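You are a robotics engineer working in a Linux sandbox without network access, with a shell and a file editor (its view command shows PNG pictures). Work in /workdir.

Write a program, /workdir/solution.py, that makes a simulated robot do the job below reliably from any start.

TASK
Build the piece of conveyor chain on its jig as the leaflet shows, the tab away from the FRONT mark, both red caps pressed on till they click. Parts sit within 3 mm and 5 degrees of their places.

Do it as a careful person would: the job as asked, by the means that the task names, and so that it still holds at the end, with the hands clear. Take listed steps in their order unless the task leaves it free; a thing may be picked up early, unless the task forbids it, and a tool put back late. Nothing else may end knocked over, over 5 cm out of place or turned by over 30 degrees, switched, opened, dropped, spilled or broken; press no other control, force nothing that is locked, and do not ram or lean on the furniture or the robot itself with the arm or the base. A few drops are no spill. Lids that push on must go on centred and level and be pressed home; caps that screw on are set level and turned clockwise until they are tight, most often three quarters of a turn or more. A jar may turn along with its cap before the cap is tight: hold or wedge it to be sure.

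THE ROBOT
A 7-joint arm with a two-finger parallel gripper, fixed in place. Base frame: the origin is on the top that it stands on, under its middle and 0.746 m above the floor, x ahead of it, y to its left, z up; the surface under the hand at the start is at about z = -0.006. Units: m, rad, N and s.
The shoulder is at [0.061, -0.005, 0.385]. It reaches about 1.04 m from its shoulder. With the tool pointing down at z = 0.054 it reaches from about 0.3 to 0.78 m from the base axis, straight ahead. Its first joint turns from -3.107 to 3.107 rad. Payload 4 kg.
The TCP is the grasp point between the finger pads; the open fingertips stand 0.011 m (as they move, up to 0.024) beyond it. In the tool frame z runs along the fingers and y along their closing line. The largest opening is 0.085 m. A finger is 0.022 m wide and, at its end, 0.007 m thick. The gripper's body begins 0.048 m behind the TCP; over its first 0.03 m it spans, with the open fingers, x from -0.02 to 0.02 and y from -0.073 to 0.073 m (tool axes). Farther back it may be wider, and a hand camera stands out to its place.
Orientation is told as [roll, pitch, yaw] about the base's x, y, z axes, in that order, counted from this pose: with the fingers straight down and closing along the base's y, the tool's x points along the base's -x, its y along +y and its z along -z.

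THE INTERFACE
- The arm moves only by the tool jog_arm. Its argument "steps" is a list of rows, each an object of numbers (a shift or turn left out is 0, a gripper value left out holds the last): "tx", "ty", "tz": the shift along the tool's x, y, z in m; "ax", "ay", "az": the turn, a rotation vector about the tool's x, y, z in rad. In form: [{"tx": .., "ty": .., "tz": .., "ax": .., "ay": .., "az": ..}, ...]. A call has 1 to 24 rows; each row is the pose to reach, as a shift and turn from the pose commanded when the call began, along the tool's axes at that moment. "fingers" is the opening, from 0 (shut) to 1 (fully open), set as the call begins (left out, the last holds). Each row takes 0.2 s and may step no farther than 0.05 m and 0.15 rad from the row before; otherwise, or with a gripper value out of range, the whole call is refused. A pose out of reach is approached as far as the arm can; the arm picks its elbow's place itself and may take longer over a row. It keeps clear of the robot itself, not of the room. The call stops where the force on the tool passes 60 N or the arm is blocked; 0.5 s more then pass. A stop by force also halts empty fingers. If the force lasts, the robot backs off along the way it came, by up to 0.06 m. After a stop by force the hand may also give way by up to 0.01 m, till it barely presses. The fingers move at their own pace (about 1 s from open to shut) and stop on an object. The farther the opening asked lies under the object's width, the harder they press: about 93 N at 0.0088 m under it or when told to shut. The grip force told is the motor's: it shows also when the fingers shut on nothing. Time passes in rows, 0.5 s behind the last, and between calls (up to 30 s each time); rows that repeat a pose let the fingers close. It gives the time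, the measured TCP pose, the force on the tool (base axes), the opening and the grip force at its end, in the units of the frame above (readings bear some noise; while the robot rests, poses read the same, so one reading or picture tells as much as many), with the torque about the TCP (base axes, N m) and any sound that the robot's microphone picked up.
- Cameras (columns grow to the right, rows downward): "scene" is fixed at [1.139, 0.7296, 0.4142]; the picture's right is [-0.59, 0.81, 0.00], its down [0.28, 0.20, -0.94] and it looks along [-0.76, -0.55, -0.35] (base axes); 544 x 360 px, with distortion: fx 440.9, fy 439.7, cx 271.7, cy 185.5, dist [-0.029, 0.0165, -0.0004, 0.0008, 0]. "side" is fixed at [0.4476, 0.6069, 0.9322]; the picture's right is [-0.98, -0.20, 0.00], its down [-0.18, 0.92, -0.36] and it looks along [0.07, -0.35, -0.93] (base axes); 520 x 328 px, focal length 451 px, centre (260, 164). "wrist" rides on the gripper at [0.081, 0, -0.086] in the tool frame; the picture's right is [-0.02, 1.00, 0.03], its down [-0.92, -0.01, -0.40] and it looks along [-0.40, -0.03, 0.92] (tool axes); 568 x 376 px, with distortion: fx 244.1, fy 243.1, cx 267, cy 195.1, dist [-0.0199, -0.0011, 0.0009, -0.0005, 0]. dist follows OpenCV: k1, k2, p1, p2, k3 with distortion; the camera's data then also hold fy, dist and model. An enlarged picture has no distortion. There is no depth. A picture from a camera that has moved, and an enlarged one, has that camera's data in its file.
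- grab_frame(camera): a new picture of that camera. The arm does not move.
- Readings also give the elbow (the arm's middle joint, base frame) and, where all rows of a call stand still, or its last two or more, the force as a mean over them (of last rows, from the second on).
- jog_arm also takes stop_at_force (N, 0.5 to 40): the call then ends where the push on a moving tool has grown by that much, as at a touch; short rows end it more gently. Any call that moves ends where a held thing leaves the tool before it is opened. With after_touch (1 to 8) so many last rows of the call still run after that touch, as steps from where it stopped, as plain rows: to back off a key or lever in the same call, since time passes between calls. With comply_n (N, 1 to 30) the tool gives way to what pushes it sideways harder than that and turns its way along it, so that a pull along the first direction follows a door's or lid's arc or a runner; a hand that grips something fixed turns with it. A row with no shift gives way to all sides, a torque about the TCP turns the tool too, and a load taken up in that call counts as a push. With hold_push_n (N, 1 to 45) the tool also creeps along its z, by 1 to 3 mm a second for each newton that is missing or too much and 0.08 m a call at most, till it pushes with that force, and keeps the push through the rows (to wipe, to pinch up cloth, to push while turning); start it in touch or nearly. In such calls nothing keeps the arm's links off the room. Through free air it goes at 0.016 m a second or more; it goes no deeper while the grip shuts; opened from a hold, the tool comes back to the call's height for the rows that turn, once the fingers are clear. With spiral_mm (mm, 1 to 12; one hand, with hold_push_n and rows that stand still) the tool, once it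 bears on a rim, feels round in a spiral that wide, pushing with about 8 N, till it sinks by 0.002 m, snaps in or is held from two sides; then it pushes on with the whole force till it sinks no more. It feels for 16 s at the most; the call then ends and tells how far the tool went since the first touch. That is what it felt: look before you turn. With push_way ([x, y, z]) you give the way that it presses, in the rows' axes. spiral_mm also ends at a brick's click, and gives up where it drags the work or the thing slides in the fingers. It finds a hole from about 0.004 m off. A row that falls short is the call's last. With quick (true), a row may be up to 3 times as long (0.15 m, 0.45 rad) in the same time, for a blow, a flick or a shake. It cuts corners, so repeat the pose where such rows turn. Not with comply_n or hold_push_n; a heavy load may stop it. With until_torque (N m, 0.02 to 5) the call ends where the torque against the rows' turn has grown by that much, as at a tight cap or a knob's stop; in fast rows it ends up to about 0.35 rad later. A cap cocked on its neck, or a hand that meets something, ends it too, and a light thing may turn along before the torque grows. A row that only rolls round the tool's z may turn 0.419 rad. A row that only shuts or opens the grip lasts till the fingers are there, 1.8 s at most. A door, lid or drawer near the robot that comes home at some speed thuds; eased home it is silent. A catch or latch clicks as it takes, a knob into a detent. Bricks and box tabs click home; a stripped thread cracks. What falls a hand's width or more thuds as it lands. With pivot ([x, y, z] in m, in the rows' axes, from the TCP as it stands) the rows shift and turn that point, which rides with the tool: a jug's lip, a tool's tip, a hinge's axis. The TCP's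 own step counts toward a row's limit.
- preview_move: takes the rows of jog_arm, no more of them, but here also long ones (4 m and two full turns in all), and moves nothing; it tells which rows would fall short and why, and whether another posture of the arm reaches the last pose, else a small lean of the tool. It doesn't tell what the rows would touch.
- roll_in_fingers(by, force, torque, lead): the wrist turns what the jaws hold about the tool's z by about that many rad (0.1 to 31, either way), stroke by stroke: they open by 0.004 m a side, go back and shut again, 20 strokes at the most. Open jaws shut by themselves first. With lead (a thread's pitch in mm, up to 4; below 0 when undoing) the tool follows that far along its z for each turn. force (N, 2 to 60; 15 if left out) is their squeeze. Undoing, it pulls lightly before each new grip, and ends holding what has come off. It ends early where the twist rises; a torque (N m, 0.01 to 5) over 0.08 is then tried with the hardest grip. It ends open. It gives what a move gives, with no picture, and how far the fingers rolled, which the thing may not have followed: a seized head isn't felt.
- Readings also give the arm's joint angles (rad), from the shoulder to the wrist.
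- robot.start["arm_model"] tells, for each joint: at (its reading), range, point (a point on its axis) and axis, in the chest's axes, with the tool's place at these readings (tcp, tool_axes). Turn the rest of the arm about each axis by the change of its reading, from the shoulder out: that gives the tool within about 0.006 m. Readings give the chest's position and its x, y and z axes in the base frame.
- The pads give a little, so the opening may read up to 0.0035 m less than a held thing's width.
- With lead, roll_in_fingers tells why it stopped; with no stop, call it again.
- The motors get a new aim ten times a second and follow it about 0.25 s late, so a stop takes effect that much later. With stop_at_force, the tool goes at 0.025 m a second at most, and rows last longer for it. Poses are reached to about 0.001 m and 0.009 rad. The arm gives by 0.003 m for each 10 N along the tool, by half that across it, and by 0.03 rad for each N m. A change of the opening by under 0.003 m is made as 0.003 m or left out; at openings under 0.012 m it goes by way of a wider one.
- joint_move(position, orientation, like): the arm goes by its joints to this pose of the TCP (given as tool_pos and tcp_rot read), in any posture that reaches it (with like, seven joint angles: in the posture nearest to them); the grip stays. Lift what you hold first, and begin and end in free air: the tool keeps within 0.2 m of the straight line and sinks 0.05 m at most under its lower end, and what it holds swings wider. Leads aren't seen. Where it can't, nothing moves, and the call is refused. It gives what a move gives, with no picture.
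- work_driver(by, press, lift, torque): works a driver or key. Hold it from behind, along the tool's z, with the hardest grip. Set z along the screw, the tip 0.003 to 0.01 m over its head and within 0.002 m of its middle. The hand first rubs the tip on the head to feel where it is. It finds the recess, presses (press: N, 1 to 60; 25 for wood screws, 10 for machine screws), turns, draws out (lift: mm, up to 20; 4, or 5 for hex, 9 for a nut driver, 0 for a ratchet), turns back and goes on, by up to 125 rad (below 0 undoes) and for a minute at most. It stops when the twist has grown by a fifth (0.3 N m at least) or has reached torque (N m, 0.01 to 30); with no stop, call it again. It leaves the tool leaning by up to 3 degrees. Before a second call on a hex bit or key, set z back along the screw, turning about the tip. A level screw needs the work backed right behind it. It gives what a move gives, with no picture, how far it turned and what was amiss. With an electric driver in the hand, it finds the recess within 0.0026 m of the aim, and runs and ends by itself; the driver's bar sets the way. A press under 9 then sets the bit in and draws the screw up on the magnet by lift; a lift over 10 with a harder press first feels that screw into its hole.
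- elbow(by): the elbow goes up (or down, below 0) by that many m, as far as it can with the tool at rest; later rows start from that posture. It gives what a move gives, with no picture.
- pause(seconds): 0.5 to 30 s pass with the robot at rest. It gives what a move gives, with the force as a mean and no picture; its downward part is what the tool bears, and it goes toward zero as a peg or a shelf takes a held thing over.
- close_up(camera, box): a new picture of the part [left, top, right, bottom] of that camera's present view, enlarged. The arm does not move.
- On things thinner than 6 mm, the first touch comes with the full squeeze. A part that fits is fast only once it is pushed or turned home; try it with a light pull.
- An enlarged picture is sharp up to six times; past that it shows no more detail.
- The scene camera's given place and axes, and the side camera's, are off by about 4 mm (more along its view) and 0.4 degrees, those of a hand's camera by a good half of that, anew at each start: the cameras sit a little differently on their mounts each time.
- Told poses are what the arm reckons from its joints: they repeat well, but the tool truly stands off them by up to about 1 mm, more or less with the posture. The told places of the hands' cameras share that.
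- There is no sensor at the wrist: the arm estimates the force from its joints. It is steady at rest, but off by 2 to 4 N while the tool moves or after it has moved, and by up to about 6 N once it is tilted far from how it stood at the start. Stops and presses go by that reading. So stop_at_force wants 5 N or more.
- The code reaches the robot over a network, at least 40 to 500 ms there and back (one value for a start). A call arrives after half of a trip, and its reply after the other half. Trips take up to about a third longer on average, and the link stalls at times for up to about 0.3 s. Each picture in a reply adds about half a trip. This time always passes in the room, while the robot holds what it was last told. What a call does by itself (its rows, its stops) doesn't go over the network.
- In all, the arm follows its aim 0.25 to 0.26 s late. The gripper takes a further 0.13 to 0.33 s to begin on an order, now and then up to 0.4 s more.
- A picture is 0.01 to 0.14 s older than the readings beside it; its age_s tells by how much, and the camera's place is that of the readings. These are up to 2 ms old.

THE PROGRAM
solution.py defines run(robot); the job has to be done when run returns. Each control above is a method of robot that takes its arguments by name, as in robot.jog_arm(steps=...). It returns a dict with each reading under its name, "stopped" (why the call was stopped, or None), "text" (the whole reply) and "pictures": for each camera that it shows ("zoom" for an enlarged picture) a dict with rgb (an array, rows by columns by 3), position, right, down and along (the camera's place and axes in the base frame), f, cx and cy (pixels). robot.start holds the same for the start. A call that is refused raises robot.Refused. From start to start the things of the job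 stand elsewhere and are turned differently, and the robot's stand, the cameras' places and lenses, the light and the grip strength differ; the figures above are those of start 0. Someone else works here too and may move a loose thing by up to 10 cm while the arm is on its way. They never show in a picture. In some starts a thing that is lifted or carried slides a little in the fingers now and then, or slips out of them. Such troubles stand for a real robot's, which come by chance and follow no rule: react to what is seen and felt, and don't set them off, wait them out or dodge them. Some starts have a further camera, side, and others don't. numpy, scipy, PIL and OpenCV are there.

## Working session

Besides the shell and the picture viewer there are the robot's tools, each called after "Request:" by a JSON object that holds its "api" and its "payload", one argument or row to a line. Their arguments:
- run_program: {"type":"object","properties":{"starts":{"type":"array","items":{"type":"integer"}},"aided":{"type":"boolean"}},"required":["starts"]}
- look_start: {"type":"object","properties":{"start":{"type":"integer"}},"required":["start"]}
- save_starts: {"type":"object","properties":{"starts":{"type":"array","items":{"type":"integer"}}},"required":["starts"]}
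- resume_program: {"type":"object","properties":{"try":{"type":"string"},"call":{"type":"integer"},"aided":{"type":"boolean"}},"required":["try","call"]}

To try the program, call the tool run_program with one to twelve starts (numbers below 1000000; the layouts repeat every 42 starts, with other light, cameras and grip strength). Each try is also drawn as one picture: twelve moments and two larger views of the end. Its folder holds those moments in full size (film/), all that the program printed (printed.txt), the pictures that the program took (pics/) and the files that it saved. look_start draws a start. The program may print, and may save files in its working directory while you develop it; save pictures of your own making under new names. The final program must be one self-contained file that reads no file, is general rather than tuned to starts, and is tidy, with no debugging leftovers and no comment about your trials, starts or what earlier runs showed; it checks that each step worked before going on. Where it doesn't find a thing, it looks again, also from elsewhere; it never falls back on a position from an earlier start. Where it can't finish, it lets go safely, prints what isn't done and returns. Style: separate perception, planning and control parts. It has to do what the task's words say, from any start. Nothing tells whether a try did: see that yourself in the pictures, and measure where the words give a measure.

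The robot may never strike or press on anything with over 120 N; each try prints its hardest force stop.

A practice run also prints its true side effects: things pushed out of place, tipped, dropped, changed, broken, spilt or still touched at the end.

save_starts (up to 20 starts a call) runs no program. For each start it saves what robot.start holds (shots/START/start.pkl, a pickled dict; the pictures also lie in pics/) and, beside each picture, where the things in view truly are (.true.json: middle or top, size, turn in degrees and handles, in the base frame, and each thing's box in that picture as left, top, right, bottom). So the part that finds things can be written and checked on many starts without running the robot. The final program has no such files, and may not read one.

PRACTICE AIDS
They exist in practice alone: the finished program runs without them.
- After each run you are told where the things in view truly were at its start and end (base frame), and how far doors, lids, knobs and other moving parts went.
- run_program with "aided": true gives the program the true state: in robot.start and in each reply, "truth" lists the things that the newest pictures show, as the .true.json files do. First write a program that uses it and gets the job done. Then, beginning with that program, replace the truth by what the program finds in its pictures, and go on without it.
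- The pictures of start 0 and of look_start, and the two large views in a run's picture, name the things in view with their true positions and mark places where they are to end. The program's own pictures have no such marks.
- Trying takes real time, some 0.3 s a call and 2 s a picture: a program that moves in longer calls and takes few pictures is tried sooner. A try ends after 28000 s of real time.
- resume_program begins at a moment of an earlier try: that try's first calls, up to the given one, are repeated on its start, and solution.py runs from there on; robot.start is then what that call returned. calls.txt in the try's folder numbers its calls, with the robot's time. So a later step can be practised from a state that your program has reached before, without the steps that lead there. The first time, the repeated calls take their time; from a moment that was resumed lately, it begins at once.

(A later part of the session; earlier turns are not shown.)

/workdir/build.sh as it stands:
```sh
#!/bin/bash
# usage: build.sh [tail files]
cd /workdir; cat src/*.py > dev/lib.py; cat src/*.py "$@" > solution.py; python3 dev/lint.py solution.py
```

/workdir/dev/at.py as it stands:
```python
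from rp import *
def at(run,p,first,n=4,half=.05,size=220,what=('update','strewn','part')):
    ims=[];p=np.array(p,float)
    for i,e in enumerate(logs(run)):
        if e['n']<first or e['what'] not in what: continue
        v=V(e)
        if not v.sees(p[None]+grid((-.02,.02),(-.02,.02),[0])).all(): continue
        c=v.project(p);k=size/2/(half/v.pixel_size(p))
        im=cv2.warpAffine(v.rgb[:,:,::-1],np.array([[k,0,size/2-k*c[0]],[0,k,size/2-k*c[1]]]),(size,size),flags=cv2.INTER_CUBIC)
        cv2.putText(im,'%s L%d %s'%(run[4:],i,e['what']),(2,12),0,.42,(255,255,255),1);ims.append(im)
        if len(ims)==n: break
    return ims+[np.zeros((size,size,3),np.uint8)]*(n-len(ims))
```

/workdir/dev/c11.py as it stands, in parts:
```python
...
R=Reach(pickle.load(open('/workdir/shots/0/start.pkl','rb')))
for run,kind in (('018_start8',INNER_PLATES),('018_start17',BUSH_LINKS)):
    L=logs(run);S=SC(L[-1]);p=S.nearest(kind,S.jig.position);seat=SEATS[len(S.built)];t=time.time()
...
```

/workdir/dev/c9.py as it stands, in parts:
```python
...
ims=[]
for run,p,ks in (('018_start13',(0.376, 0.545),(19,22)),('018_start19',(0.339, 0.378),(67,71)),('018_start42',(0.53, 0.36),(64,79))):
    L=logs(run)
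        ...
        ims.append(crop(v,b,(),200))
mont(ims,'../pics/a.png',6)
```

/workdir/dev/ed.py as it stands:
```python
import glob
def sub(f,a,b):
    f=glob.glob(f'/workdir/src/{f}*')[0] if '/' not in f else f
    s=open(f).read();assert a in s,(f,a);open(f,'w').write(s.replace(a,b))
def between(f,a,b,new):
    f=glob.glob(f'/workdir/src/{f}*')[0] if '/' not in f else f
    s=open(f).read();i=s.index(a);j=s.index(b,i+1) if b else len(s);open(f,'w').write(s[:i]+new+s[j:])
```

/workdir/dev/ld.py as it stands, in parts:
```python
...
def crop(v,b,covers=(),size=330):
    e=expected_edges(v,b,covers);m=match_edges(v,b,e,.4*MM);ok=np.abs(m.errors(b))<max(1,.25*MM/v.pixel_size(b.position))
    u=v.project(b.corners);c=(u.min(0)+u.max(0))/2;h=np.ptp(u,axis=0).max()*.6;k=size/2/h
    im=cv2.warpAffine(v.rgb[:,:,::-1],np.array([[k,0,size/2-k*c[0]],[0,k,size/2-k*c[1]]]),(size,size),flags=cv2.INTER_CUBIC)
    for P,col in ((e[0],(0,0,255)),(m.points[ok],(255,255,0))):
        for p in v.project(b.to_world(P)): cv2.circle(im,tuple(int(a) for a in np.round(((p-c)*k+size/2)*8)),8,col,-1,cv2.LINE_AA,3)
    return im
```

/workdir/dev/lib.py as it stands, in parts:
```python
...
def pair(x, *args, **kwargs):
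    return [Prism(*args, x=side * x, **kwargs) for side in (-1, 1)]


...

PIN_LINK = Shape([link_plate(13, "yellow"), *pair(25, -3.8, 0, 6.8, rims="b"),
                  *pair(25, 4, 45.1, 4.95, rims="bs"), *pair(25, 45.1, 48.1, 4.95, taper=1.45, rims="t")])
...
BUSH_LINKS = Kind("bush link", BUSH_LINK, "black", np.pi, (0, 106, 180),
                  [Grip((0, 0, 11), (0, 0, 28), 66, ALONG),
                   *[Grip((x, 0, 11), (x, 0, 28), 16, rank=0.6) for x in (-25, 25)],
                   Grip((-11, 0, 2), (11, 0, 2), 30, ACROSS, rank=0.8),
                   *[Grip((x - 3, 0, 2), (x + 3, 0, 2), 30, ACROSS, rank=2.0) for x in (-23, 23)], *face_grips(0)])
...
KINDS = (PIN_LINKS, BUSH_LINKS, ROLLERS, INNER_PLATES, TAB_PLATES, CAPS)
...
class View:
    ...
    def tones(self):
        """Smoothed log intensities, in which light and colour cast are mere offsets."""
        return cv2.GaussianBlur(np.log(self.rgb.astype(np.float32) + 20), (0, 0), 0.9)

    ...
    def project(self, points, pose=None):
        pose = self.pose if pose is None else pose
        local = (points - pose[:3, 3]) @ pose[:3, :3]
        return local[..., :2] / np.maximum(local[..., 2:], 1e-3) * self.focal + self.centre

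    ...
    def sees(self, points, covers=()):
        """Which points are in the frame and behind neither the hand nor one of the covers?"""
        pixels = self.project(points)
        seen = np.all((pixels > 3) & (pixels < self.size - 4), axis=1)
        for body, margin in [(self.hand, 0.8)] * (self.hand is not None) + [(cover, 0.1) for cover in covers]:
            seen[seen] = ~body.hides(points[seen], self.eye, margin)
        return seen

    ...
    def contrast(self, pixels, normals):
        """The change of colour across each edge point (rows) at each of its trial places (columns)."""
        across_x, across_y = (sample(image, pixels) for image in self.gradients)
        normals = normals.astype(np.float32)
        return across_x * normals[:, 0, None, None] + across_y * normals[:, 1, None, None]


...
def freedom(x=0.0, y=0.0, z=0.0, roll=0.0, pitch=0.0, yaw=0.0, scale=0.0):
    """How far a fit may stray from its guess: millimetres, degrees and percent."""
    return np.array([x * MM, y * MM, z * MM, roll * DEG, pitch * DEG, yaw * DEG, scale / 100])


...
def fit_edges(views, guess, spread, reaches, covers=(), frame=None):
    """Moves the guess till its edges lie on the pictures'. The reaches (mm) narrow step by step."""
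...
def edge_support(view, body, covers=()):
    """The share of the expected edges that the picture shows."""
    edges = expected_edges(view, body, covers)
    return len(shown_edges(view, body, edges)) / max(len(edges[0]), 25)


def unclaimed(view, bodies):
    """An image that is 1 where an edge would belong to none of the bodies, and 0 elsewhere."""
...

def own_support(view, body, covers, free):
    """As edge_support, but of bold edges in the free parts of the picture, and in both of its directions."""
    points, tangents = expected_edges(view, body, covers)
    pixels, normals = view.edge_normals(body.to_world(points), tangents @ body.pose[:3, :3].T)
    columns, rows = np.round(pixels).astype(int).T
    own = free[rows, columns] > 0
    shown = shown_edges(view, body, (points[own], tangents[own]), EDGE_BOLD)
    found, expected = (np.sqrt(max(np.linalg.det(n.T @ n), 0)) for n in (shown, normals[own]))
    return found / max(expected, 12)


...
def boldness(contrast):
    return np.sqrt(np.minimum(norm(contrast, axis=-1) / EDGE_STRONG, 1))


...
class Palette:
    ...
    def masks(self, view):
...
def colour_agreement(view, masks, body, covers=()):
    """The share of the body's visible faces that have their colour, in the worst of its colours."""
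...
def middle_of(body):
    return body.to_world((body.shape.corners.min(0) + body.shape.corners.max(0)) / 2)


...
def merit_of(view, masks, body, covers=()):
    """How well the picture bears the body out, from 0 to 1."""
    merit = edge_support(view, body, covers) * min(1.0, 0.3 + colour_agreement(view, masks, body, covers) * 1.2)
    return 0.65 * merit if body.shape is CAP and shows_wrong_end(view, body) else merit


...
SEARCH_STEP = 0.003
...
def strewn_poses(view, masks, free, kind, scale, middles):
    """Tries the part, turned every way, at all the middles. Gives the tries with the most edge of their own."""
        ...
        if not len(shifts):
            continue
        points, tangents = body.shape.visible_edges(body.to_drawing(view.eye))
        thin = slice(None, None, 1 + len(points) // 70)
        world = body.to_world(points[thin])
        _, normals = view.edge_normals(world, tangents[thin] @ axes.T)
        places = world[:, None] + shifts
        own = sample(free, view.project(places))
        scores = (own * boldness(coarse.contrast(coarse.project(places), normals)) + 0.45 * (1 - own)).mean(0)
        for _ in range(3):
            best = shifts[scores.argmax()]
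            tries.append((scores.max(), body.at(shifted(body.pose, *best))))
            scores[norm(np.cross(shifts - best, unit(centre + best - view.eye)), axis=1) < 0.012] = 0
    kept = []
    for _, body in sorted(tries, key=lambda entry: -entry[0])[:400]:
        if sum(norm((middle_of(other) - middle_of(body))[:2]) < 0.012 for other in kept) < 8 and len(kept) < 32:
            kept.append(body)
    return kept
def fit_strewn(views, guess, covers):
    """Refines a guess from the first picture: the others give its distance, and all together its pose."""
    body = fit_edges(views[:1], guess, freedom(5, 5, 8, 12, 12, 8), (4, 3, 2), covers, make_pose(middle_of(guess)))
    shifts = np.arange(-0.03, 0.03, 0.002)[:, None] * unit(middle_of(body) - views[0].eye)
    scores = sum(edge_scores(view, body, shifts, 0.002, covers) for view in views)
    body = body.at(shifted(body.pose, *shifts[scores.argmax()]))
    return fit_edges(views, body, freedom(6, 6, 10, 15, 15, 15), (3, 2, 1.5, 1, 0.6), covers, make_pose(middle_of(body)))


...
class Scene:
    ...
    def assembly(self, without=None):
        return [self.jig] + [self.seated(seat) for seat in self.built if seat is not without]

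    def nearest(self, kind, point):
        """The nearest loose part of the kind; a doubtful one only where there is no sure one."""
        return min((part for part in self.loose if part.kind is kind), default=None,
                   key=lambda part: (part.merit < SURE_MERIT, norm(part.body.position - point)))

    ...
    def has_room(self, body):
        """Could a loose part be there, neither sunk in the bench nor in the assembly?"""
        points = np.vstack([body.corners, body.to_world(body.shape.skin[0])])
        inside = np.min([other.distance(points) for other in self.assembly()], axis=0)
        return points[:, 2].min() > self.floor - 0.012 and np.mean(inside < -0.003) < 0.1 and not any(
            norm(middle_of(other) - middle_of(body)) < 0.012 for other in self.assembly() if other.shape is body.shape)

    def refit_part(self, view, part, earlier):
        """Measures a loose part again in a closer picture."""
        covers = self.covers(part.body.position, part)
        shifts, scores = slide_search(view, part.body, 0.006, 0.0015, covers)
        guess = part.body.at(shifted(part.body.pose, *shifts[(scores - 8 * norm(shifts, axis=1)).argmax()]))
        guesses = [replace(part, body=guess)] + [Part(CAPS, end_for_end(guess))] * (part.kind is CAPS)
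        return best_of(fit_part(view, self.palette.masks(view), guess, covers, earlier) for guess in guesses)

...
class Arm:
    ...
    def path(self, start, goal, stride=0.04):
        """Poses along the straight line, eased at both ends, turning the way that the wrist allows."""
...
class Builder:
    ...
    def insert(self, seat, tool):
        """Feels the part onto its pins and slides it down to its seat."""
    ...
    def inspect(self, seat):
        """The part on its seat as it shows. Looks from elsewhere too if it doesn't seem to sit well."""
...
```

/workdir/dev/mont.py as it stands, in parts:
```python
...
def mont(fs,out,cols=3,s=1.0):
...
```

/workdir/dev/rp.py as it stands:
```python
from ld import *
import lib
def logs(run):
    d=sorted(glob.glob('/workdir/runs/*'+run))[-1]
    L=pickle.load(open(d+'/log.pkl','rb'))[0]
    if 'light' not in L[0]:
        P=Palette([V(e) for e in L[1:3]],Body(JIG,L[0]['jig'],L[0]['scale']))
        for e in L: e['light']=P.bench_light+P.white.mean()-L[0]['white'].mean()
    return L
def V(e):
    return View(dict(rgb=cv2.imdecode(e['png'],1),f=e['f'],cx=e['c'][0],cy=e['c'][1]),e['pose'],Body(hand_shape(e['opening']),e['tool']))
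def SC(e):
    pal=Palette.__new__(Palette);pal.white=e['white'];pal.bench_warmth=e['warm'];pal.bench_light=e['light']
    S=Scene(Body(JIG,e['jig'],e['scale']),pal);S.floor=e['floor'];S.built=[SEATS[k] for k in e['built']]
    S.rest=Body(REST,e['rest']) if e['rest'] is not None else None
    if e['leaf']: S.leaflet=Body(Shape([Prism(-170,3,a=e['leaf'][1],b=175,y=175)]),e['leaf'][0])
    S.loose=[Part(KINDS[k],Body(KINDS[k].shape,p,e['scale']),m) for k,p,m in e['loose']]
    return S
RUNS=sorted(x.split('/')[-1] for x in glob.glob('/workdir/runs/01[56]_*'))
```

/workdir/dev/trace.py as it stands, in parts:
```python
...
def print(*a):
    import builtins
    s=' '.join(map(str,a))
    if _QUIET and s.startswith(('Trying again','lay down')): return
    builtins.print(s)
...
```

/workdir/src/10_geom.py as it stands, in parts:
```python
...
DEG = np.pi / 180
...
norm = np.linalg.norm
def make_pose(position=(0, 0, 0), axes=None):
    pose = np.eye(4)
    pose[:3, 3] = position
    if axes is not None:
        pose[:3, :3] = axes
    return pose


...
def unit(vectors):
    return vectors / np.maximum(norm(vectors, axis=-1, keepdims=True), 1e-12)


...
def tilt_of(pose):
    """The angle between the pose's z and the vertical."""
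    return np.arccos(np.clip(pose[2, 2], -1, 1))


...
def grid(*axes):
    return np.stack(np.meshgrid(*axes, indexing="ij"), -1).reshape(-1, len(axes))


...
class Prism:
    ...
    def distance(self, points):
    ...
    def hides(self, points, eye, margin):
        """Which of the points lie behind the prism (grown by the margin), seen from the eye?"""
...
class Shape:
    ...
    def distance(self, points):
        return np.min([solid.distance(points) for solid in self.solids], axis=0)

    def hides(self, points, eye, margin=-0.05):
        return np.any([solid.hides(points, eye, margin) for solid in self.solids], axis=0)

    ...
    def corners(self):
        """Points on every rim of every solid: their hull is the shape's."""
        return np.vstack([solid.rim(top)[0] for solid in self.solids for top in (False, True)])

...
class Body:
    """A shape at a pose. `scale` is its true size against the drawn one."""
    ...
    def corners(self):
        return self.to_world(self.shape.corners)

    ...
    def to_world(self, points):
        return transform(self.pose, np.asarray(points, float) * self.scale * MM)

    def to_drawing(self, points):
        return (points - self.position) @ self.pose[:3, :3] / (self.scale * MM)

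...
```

```bash
cd /workdir/dev; cat > c13.py <<'EOF'
from at import *
ims=[]
def part(run,n):
    e=[e for e in logs(run) if e['n']==n and e['what']=='part'][0];v,S=V(e),SC(e);k=KINDS[e['kind']];p=S.nearest(k,e['guess'][:3,3]);P=S.refit_part(v,p,[]);b=P.body;masks=S.palette.masks(v)
    pts,col=b.shape.skin;seen=~b.shape.hides(pts,b.to_drawing(v.eye))&v.sees(b.to_world(pts));u=np.round(v.project(b.to_world(pts[seen]))).astype(int);t=v.tones[u[:,1],u[:,0]]-S.palette.white
    print(run,n,'merit %.2f edge %.2f col %.2f'%(P.merit,edge_support(v,b),colour_agreement(v,masks,b)),np.median(np.c_[t[:,0]-t[:,1],t[:,2]-t[:,1],t.mean(1)],0).round(2),'bench %.2f %.2f'%(S.palette.bench_warmth,S.palette.bench_light),S.jig.to_drawing(middle_of(b)).round(),round(tilt_of(b.pose)/DEG));ims.append(crop(v,b,S.assembly(),200));return b
b=part('018_start42',18);L=logs('018_start42');ims+=[crop(V(L[k]),fit_edges([V(L[k])],b,freedom(1,1,1),(1,.6)),(),200) for k in (10,11)]
b=part('018_start8',45);L=logs('018_start8');ims+=[crop(V(L[k]),fit_edges([V(L[k])],b,freedom(1,1,1),(1,.6)),(),200) for k in (43,44)]
b=part('018_start44',83);ims+=at('018_start44',middle_of(b),75,3,.06,200)
L=logs('018_start17');S=SC(L[-1]);p=S.nearest(BUSH_LINKS,S.jig.position);ims+=[crop(V(L[k]),p.body,S.assembly(),200) for k in (21,23)]
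mont(ims,'../pics/a.png',6)
EOF
python3 c13.py
```

```text
018_start42 18 merit 0.84 edge 0.94 col 1.00 [-0.04 -0.36 -1.06] bench -0.15 -0.48 [-18. -92.   9.] 101
018_start8 45 merit 0.84 edge 0.93 col 0.50 [nan nan nan] bench -0.18 -0.51 [-213.  110.   16.] 90
018_start44 83 merit 0.91 edge 0.91 col 1.00 [-0.    0.09 -1.29] bench -0.13 -0.63 [58. -4. 67.] 16
numpy/_core/fromnumeric.py:3860: RuntimeWarning: Mean of empty slice.
  return _methods._mean(a, axis=axis, dtype=dtype,
numpy/_core/_methods.py:136: RuntimeWarning: invalid value encountered in divide
  ret = um.true_divide(
```

View /workdir/pics/a.png

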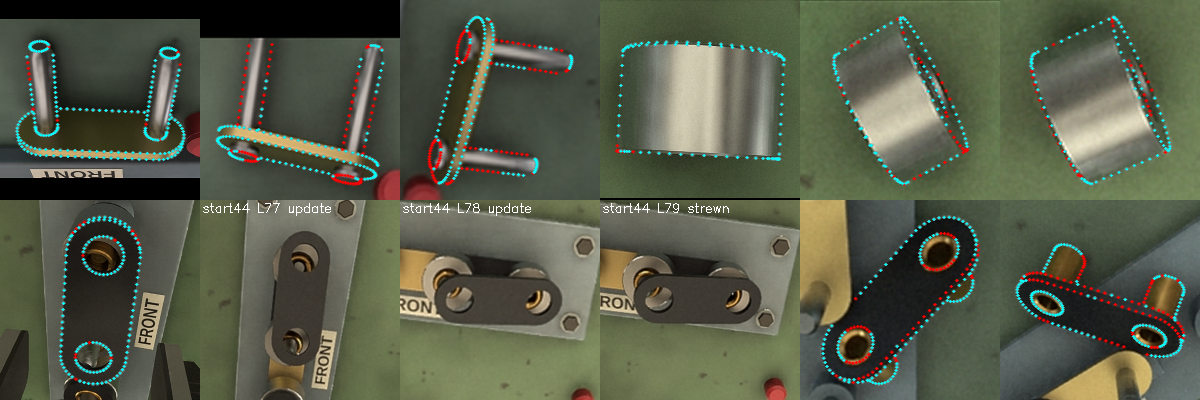

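```bash
cd /workdir/dev; cat > c14.py <<'EOF'
from at import *
L=logs('018_start44');E=L[79:82];S=SC(E[0]);views=[V(e) for e in E];k,centre,half=E[0]['args'];kind=KINDS[k]
steps = np.arange(-half, half, SEARCH_STEP);points = grid(steps, steps, (0.015, 0.04, 0.065)) + (*centre[:2], S.floor)
others=S.assembly()+[S.rest]+[p.body for p in S.loose]
gaps = np.min([body.distance(points) for body in others] + [points[:, 2] - S.floor], axis=0);points=points[(gaps > -0.006) & (gaps < 0.022)];c=S.assembly()
masks, frees = [S.palette.masks(view) for view in views], [unclaimed(view, others) for view in views]
for k,v in enumerate(views):
    G=strewn_poses(v,masks[k],frees[k],kind,S.jig.scale,points[v.sees(points)]);out=[]
    for i,g in enumerate(G):
        b=fit_strewn(views[k:]+views[:k],g,c);out.append((np.mean([merit_of(v,m,b,c) for v,m in zip(views,masks)]).round(2),i,S.jig.to_drawing(middle_of(g)).round(),round(tilt_of(g.pose)/DEG),S.jig.to_drawing(middle_of(b)).round(),round(tilt_of(b.pose)/DEG),np.round([own_support(v,b,c,f) for v,f in zip(views,frees)],2),S.has_room(b)))
    for o in sorted(out,key=lambda o:-o[0])[:3]: print(k,*o)
EOF
python3 c14.py
```

```text
0 0.37 13 [101.  -8.  15.] 90 [100. -13.   8.] 96 [0.06 0.   0.26] False
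0 0.35 12 [ 54. -37.  15.] 68 [ 54. -28.  36.] 70 [0.01 0.04 0.09] True
0 0.35 27 [53. 10. 15.] 90 [54. 15. 36.] 88 [0.22 0.13 0.09] True
1 0.58 27 [ 62. -18.  15.] 90 [ 56. -16.  41.] 87 [0.15 0.06 0.18] False
1 0.57 1 [ 92. -16.  15.] 90 [ 85. -18.  23.] 87 [0.22 0.45 0.31] False
1 0.57 21 [ 66. -18.  15.] 90 [ 57. -16.  42.] 87 [0.08 0.09 0.18] False
2 0.59 10 [ 57. -18.  40.] 90 [ 57. -16.  43.] 93 [0.06 0.09 0.22] False
2 0.58 11 [ 57. -18.  40.] 90 [ 57. -16.  43.] 87 [0.06 0.13 0.09] False
2 0.54 4 [ 62. -18.  40.] 90 [ 63. -16.  43.] 87 [0.04 0.11 0.11] True
```

```bash
cd /workdir/dev; cat > /tmp/e.py <<'EOF'
import sys;sys.path.insert(0,'/workdir/dev')
from ed import *
sub('20','''*pair(25, -3.8, 0, 6.8, rims="b"),''','''*pair(25, -3.8, 0, 6.8, rims=""),''')
sub('30','def own_support','''def two_way_count(normals, weights):
    """The sum of the edges' weights (rows) if they run every way alike, and less the more they run one way."""
    xx, xy, yy = (normals[:, [0, 0, 1]] * normals[:, [0, 1, 1]]).T @ weights
    return 2 * np.sqrt(np.maximum(xx * yy - xy ** 2, 0))


def own_support''')
sub('30','''    found, expected = (np.sqrt(max(np.linalg.det(n.T @ n), 0)) for n in (shown, normals[own]))
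    return found / max(expected, 12)''','''    return two_way_count(shown, np.ones(len(shown))) / max(two_way_count(normals, own), 25)''')
sub('40','''        scores = (own * boldness(coarse.contrast(coarse.project(places), normals)) + 0.45 * (1 - own)).mean(0)
''','''        weights = boldness(coarse.contrast(coarse.project(places), normals)) * (0.55 + 0.45 * own)
        scores = two_way_count(normals, weights) / max(two_way_count(normals, np.ones(len(world))), 0.8 * len(world))
''')
sub('40','''    return fit_edges(views, body, freedom(6, 6, 10, 15, 15, 15), (3, 2, 1.5, 1, 0.6), covers, make_pose(middle_of(body)))''','''    spread = freedom(6, 6, 10, 15, 15, 15)
    return fit_edges(views, body, spread, (3, 2, 1.5, 1, 0.6), covers, make_pose(middle_of(body)))''')
EOF
python3 /tmp/e.py; cd ..; ./build.sh dev/trace.py dev/drop.py | grep -v LONG; cd dev; time python3 c14.py
```

```text
0 0.63 13 [-60.  -9.  40.] 23 [-50.  -3.  47.] 23 [0. 0. 0.] False
0 0.47 19 [-55.  -5.  40.] 68 [-55.  -3.  39.] 41 [0. 0. 0.] False
0 0.38 22 [49. 15. 40.] 90 [56. 20. 33.] 101 [0.11 0.51 0.01] True
1 0.67 28 [73. -4. 15.] 45 [61. -3. 40.] 29 [0.26 0.94 0.68] False
1 0.67 29 [65. -3. 40.] 45 [61. -3. 39.] 29 [0.26 0.94 0.68] False
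1 0.57 16 [ 62. -18.  15.] 90 [ 55. -16.  43.] 87 [0.07 0.08 0.05] False
2 0.87 10 [58. -5. 65.] 0 [58. -4. 65.] 17 [0.89 0.96 0.86] True
2 0.87 24 [58. -5. 65.] 23 [58. -4. 65.] 17 [0.89 0.96 0.86] True
2 0.87 28 [56. -7. 65.] 23 [58. -4. 65.] 17 [0.89 0.96 0.86] True
real	0m46.353s
user	0m42.432s
sys	0m3.:00s
```

```bash
cd /workdir/dev; cat > c15.py <<'EOF'
from at import *
import inspect,sys
cv2.setNumThreads(1)
src=inspect.getsource(strewn_poses);F={}
old="boldness(coarse.contrast(coarse.project(places), normals)) * (0.55 + 0.45 * own)"
b="boldness(coarse.contrast(coarse.project(places), normals))"
for n,w in dict(A=b+"*own+.45*(1-own)",B=old,C=b+"*(.3+.7*own)+.15*(1-own)",D=b+"**2*(.55+.45*own)").items():
    ns=dict(lib.__dict__);exec(src.replace(old,w),ns);F[n]=ns['strewn_poses']
cases=[]
for d in sorted(glob.glob('/workdir/runs/018*')):
    run=d.split('/')[-1];L=logs(run)
    for i,e in enumerate(L):
        if e['what']=='part':
            S=SC(e);body=Body(KINDS[e['kind']].shape,e['guess'],e['scale'])
            if S.jig.distance(body.corners).min()>.012 and body.corners[:,2].min()<S.floor+.02: continue
            if tilt_of(body.pose)<.05 and body.corners[:,2].min()<S.floor+.003: continue
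            j=i-1
            while L[j]['what']=='update': j-=1
            if L[j]['what']=='strewn': cases.append((run,j-2,L[j-2:j+1],body))
for run,j,E,true in cases[int(sys.argv[1])::2]:
    S=SC(E[0]);views=[V(e) for e in E];k,centre,half=E[0]['args'];kind=KINDS[k];centre=middle_of(true)+(.0113,.0207,0);half=.07
    steps = np.arange(-half, half, SEARCH_STEP);points = grid(steps, steps, (0.015, 0.04, 0.065)) + (*centre[:2], S.floor)
    others=S.assembly()+[S.rest]+[p.body for p in S.loose if norm(middle_of(p.body)-middle_of(true))>.025]
    gaps = np.min([body.distance(points) for body in others] + [points[:, 2] - S.floor], axis=0);points=points[(gaps > -0.006) & (gaps < 0.022)];out={}
    for v in views:
        m,f=S.palette.masks(v),unclaimed(v,others);ray=unit(middle_of(true)-v.eye)
        for n,fn in F.items():
            G=fn(v,m,f,kind,S.jig.scale,points[v.sees(points)])
            ok=[i for i,g in enumerate(G) if norm(np.cross(middle_of(g)-middle_of(true),ray))<.006 and np.percentile(true.distance(g.corners-middle_of(g)+middle_of(true)),90)<.009]
            out.setdefault(n,[]).append(ok[0] if ok else -1)
    print(run,j,kind.name,round(tilt_of(true.pose)/DEG),out,flush=True)
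EOF
export OMP_NUM_THREADS=1 OPENBLAS_NUM_THREADS=1; (timeout 575 python3 c15.py 0 > /tmp/c0.txt 2>&1 & timeout 575 python3 c15.py 1 > /tmp/c1.txt 2>&1; wait); cat /tmp/c0.txt /tmp/c1.txt
```

```text
018_start17 21 bush link 172 {'A': [4, 9, 17], 'B': [3, 8, 12], 'C': [4, 9, 16], 'D': [3, 2, 12]}
018_start43 128 roller 1 {'A': [5, 0, 1], 'B': [2, 0, 5], 'C': [5, 0, 5], 'D': [1, 0, 0]}
018_start43 188 cap 180 {'A': [0, 0, 0], 'B': [0, 0, 0], 'C': [0, 0, 0], 'D': [0, 0, 0]}
018_start44 89 inner plate 16 {'A': [-1, 15, -1], 'B': [-1, 0, -1], 'C': [-1, 8, -1], 'D': [-1, 0, 20]}
018_start9 19 pin link 0 {'A': [11, -1, -1], 'B': [3, -1, -1], 'C': [9, -1, -1], 'D': [2, 10, -1]}
018_start19 60 bush link 106 {'A': [0, 3, 0], 'B': [0, 1, 0], 'C': [0, 3, 0], 'D': [1, 1, 0]}
018_start43 165 inner plate 0 {'A': [5, 16, -1], 'B': [2, 12, -1], 'C': [5, 18, -1], 'D': [0, 7, 11]}
018_start44 16 bush link 30 {'A': [0, 4, 10], 'B': [0, 2, 7], 'C': [0, 3, 10], 'D': [0, 0, 4]}
018_start8 55 roller 21 {'A': [0, 0, 0], 'B': [0, 0, 0], 'C': [0, 0, 0], 'D': [0, 0, 0]}
018_start9 127 roller 6 {'A': [0, 1, 13], 'B': [0, 1, 25], 'C': [0, 1, 25], 'D': [0, 0, 4]}
```

```bash
cd /workdir && wc -l src/* && cat build.sh && cat src/45_scene.py
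```

```text
  250 src/10_geom.py
   76 src/20_shapes.py
   76 src/25_kinds.py
  292 src/30_view.py
   36 src/35_calib.py
  308 src/40_parts.py
  156 src/45_scene.py
   67 src/50_reach.py
  217 src/60_plan.py
  162 src/70_arm.py
  401 src/80_build.py
 2041 total
#!/bin/bash
# usage: build.sh [tail files]
cd /workdir; cat src/*.py > dev/lib.py; cat src/*.py "$@" > solution.py; python3 dev/lint.py solution.py


class Scene:
    """What is known of the bench: the jig with what is built on it, and everything loose."""

    def __init__(self, jig, palette):
        self.jig, self.palette = jig, palette
        self.floor = jig.position[2]
        self.rest = self.leaflet = None
        self.loose = []
        self.built = []

    def seated(self, seat):
        """The seat's part as it should sit."""
        return Body(seat.kind.shape, make_pose(self.jig.to_world((seat.x, 0, seat.z)), self.jig.pose[:3, :3]),
                    self.jig.scale)

    def assembly(self, without=None):
        return [self.jig] + [self.seated(seat) for seat in self.built if seat is not without]

    def nearest(self, kind, point):
        """The nearest loose part of the kind; a doubtful one only where there is no sure one."""
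        return min((part for part in self.loose if part.kind is kind), default=None,
                   key=lambda part: (part.merit < SURE_MERIT, norm(part.body.position - point)))

    def wanted(self, kind):
        """How many parts of the kind are still to be fitted."""
        return sum(seat.kind is kind and seat not in self.built for seat in SEATS)

    def lacks(self, kind):
        """Are fewer loose parts of the kind known for sure than are wanted?"""
        return sum(part.kind is kind and part.merit >= SURE_MERIT for part in self.loose) < self.wanted(kind)

    def bodies(self, without=None):
        fixtures = [body for body in (STAND, self.rest, self.leaflet) if body is not None]
        return self.assembly(without) + fixtures + [part.body for part in self.loose if part is not without]

    def covers(self, point, without=None):
        """What stands near enough to the point to hide it."""
        return [body for body in self.bodies(without)
                if body is not self.rest and body is not self.leaflet and body.distance(point) < 0.07]

    def spots(self, centre, half_x, half_y):
        """Where parts can rest in a patch that lies square with the jig: on the bench, and on jig or rest."""
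        offsets = grid(np.arange(-half_x, half_x, SEARCH_STEP), np.arange(-half_y, half_y, SEARCH_STEP), [0.0])
        points = offsets @ self.jig.pose[:3, :3].T + (*centre[:2], self.floor)
        taken = self.jig.distance(points + (0, 0, 0.003)) < 0
        raised = [points[taken] + (0, 0, JIG.solids[0].z1 * MM * self.jig.scale)]
        if self.rest is not None:
            on_rest = self.rest.distance(points + (0, 0, 0.003)) < 0
            on_rails = on_rest & (np.abs(self.rest.to_drawing(points)[:, 0]) < 20)
            raised += [points[on_rails] + (0, 0, REST_TOP * MM), points[on_rest & ~on_rails] + (0, 0, REST_BOARD * MM)]
            taken |= on_rest
        return points[~taken], np.vstack(raised)

    def update(self, view, centre, half_x, half_y, fallen=None):
        """Takes in what the picture shows of a patch. Parts of the kind `fallen` may lie any way up."""
        masks, covers = self.palette.masks(view), self.assembly() + [STAND]
        self.rest = find_rest(view, masks, self.floor, self.rest)
        screens = [body for body in (STAND, self.leaflet) if body is not None]
        low, raised = (spots[view.sees(spots, screens)] for spots in self.spots(centre, half_x, half_y))
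        found = []
        for kind in KINDS:
            grey, mask = kind.colour in ("black", "steel"), masks[kind.colour]
            spots = np.vstack([coloured_spots(view, mask, low, grey),
                               coloured_spots(view, mask, raised, grey and kind is not fallen)])
            rolls = kind.lies if kind is fallen else kind.lies[:1]
            if self.wanted(kind):
                found += find_parts(view, masks, kind, self.jig.scale, spots, covers, rolls)
        free = unclaimed(view, self.assembly() + [self.rest] * (self.rest is not None))
        self.loose = [part for known in self.loose if (part := self.seen_again(view, masks, known, covers))]
        self.add([part for part in found if own_support(view, part.body, covers, free) > 0.5])

    @staticmethod
    def seen_again(view, masks, known, covers):
        """What is known of a loose part after this picture, or None if it is gone."""
        if view.sees(known.body.corners, covers).mean() < 0.9:
            return known
        part = fit_part(view, masks, known, covers)
        if part.merit < GOOD_MERIT - ASKEW_PENALTY:
            return None
        stayed = norm((part.flat or part.body).corners - known.body.corners, axis=1).max() < 0.002
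        return known if stayed and known.merit > part.merit else part

    def add(self, parts):
        """Adds finds to the loose parts. Doubtful ones go once there are enough sure ones."""
        self.loose = distinct([part for part in self.loose + parts if self.has_room(part.body)])
        self.loose = [part for part in self.loose if part.merit >= SURE_MERIT or self.lacks(part.kind)]

    def add_strewn(self, views, kind, centre, half):
        """Takes in a part that lies or leans anyhow on other things, from pictures of several sides."""
        steps = np.arange(-half, half, SEARCH_STEP)
        points = grid(steps, steps, (0.015, 0.04, 0.065)) + (*centre[:2], self.floor)
        others = self.assembly() + [self.rest] * (self.rest is not None) + [
            part.body for part in self.loose if part.merit >= SURE_MERIT and not (part.kind is kind and part.flat)]
        gaps = np.min([body.distance(points) for body in others] + [points[:, 2] - self.floor], axis=0)
        points, covers, found = points[(gaps > -0.006) & (gaps < 0.022)], self.assembly(), []
        masks, frees = [self.palette.masks(view) for view in views], [unclaimed(view, others) for view in views]
        for k, view in enumerate(views):
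            middles = points[view.sees(points)]
            for guess in strewn_poses(view, masks[k], frees[k], kind, self.jig.scale, middles) if len(middles) else ():
                body = fit_strewn(views[k:] + views[:k], guess, covers)
                if np.median([own_support(v, body, covers, free) for v, free in zip(views, frees)]) > 0.5:
                    found.append(Part(kind, body, np.mean([merit_of(v, m, body, covers) for v, m in zip(views, masks)])))
            if any(part.merit > 0.8 for part in found):
                break
        self.add([part for part in found if part.merit > GOOD_MERIT])

    def has_room(self, body):
        """Could a loose part be there, neither sunk in the bench nor in the assembly?"""
        points = np.vstack([body.corners, body.to_world(body.shape.skin[0])])
        inside = np.min([other.distance(points) for other in self.assembly()], axis=0)
        return points[:, 2].min() > self.floor - 0.012 and np.mean(inside < -0.003) < 0.1 and not any(
            norm(middle_of(other) - middle_of(body)) < 0.012 for other in self.assembly() if other.shape is body.shape)

    def refit_part(self, view, part, earlier):
        """Measures a loose part again in a closer picture."""
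        covers = self.covers(part.body.position, part)
        shifts, scores = slide_search(view, part.body, 0.006, 0.0015, covers)
        guess = part.body.at(shifted(part.body.pose, *shifts[(scores - 8 * norm(shifts, axis=1)).argmax()]))
        guesses = [replace(part, body=guess)] + [Part(CAPS, end_for_end(guess))] * (part.kind is CAPS)
        return best_of(fit_part(view, self.palette.masks(view), guess, covers, earlier) for guess in guesses)

    def refit_jig(self, view, also_hiding=()):
        """Measures the jig again, so that it shares the arm's error in its present posture."""
        covers = self.assembly()[1:] + list(also_hiding)
        jig = fit_edges([view], self.jig.at(shifted(self.jig.pose, z=self.floor - self.jig.position[2])),
                        freedom(1.5, 1.5, 0.3, yaw=0.2), (2, 1.2, 0.7), covers)
        if edge_support(view, jig, covers) > 0.4:
            self.jig = jig

    def fit_held(self, view, kind, guess, slack):
        """The part between the pads. With slack it may have slid along them and swung about their closing line."""
        masks, pads = self.palette.masks(view), view.hand.pose @ make_pose((0, 0, 0.012))
        if slack:
            bodies = [fit_edges([view], start, freedom(3, 0.7, 3, 0.5, 8, 3), (3, 2, 1.2, 0.7, 0.4), frame=pads)
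                      for start in [guess] + slid_poses(view, guess, pads)]
        else:
            bodies = [fit_edges([view], guess, freedom(1, 0.7, 0.6, 0.5, 1.5, 2), (2, 1.2, 0.7, 0.4), frame=pads)]
        return best_of(Part(kind, body, merit_of(view, masks, body)) for body in bodies)

    def fit_seated(self, view, seat):
        """The part on its seat, or higher up on its pins, as the picture shows it."""
        covers, masks, fits = self.assembly(without=seat), self.palette.masks(view), []
        for height in np.arange(0, 80 - seat.z, 3) * MM:
            guess = self.seated(seat)
            body = fit_edges([view], guess.at(shifted(guess.pose, z=height)),
                             freedom(0.4, 0.4, 2, 3, 3, 1), (2, 1.2, 0.7, 0.4), covers)
            fits.append(Part(seat.kind, body, merit_of(view, masks, body, covers) - ASKEW_PENALTY * (height > 0)))
            if fits[-1].merit > 0.75:
                break
        return best_of(fits)

    def sits_well(self, part, seat):
        offset = norm(part.body.position - self.seated(seat).position)
        return part.merit > 0.45 and offset < 0.002 and tilt_of(part.body.pose) < 4 * DEG
```

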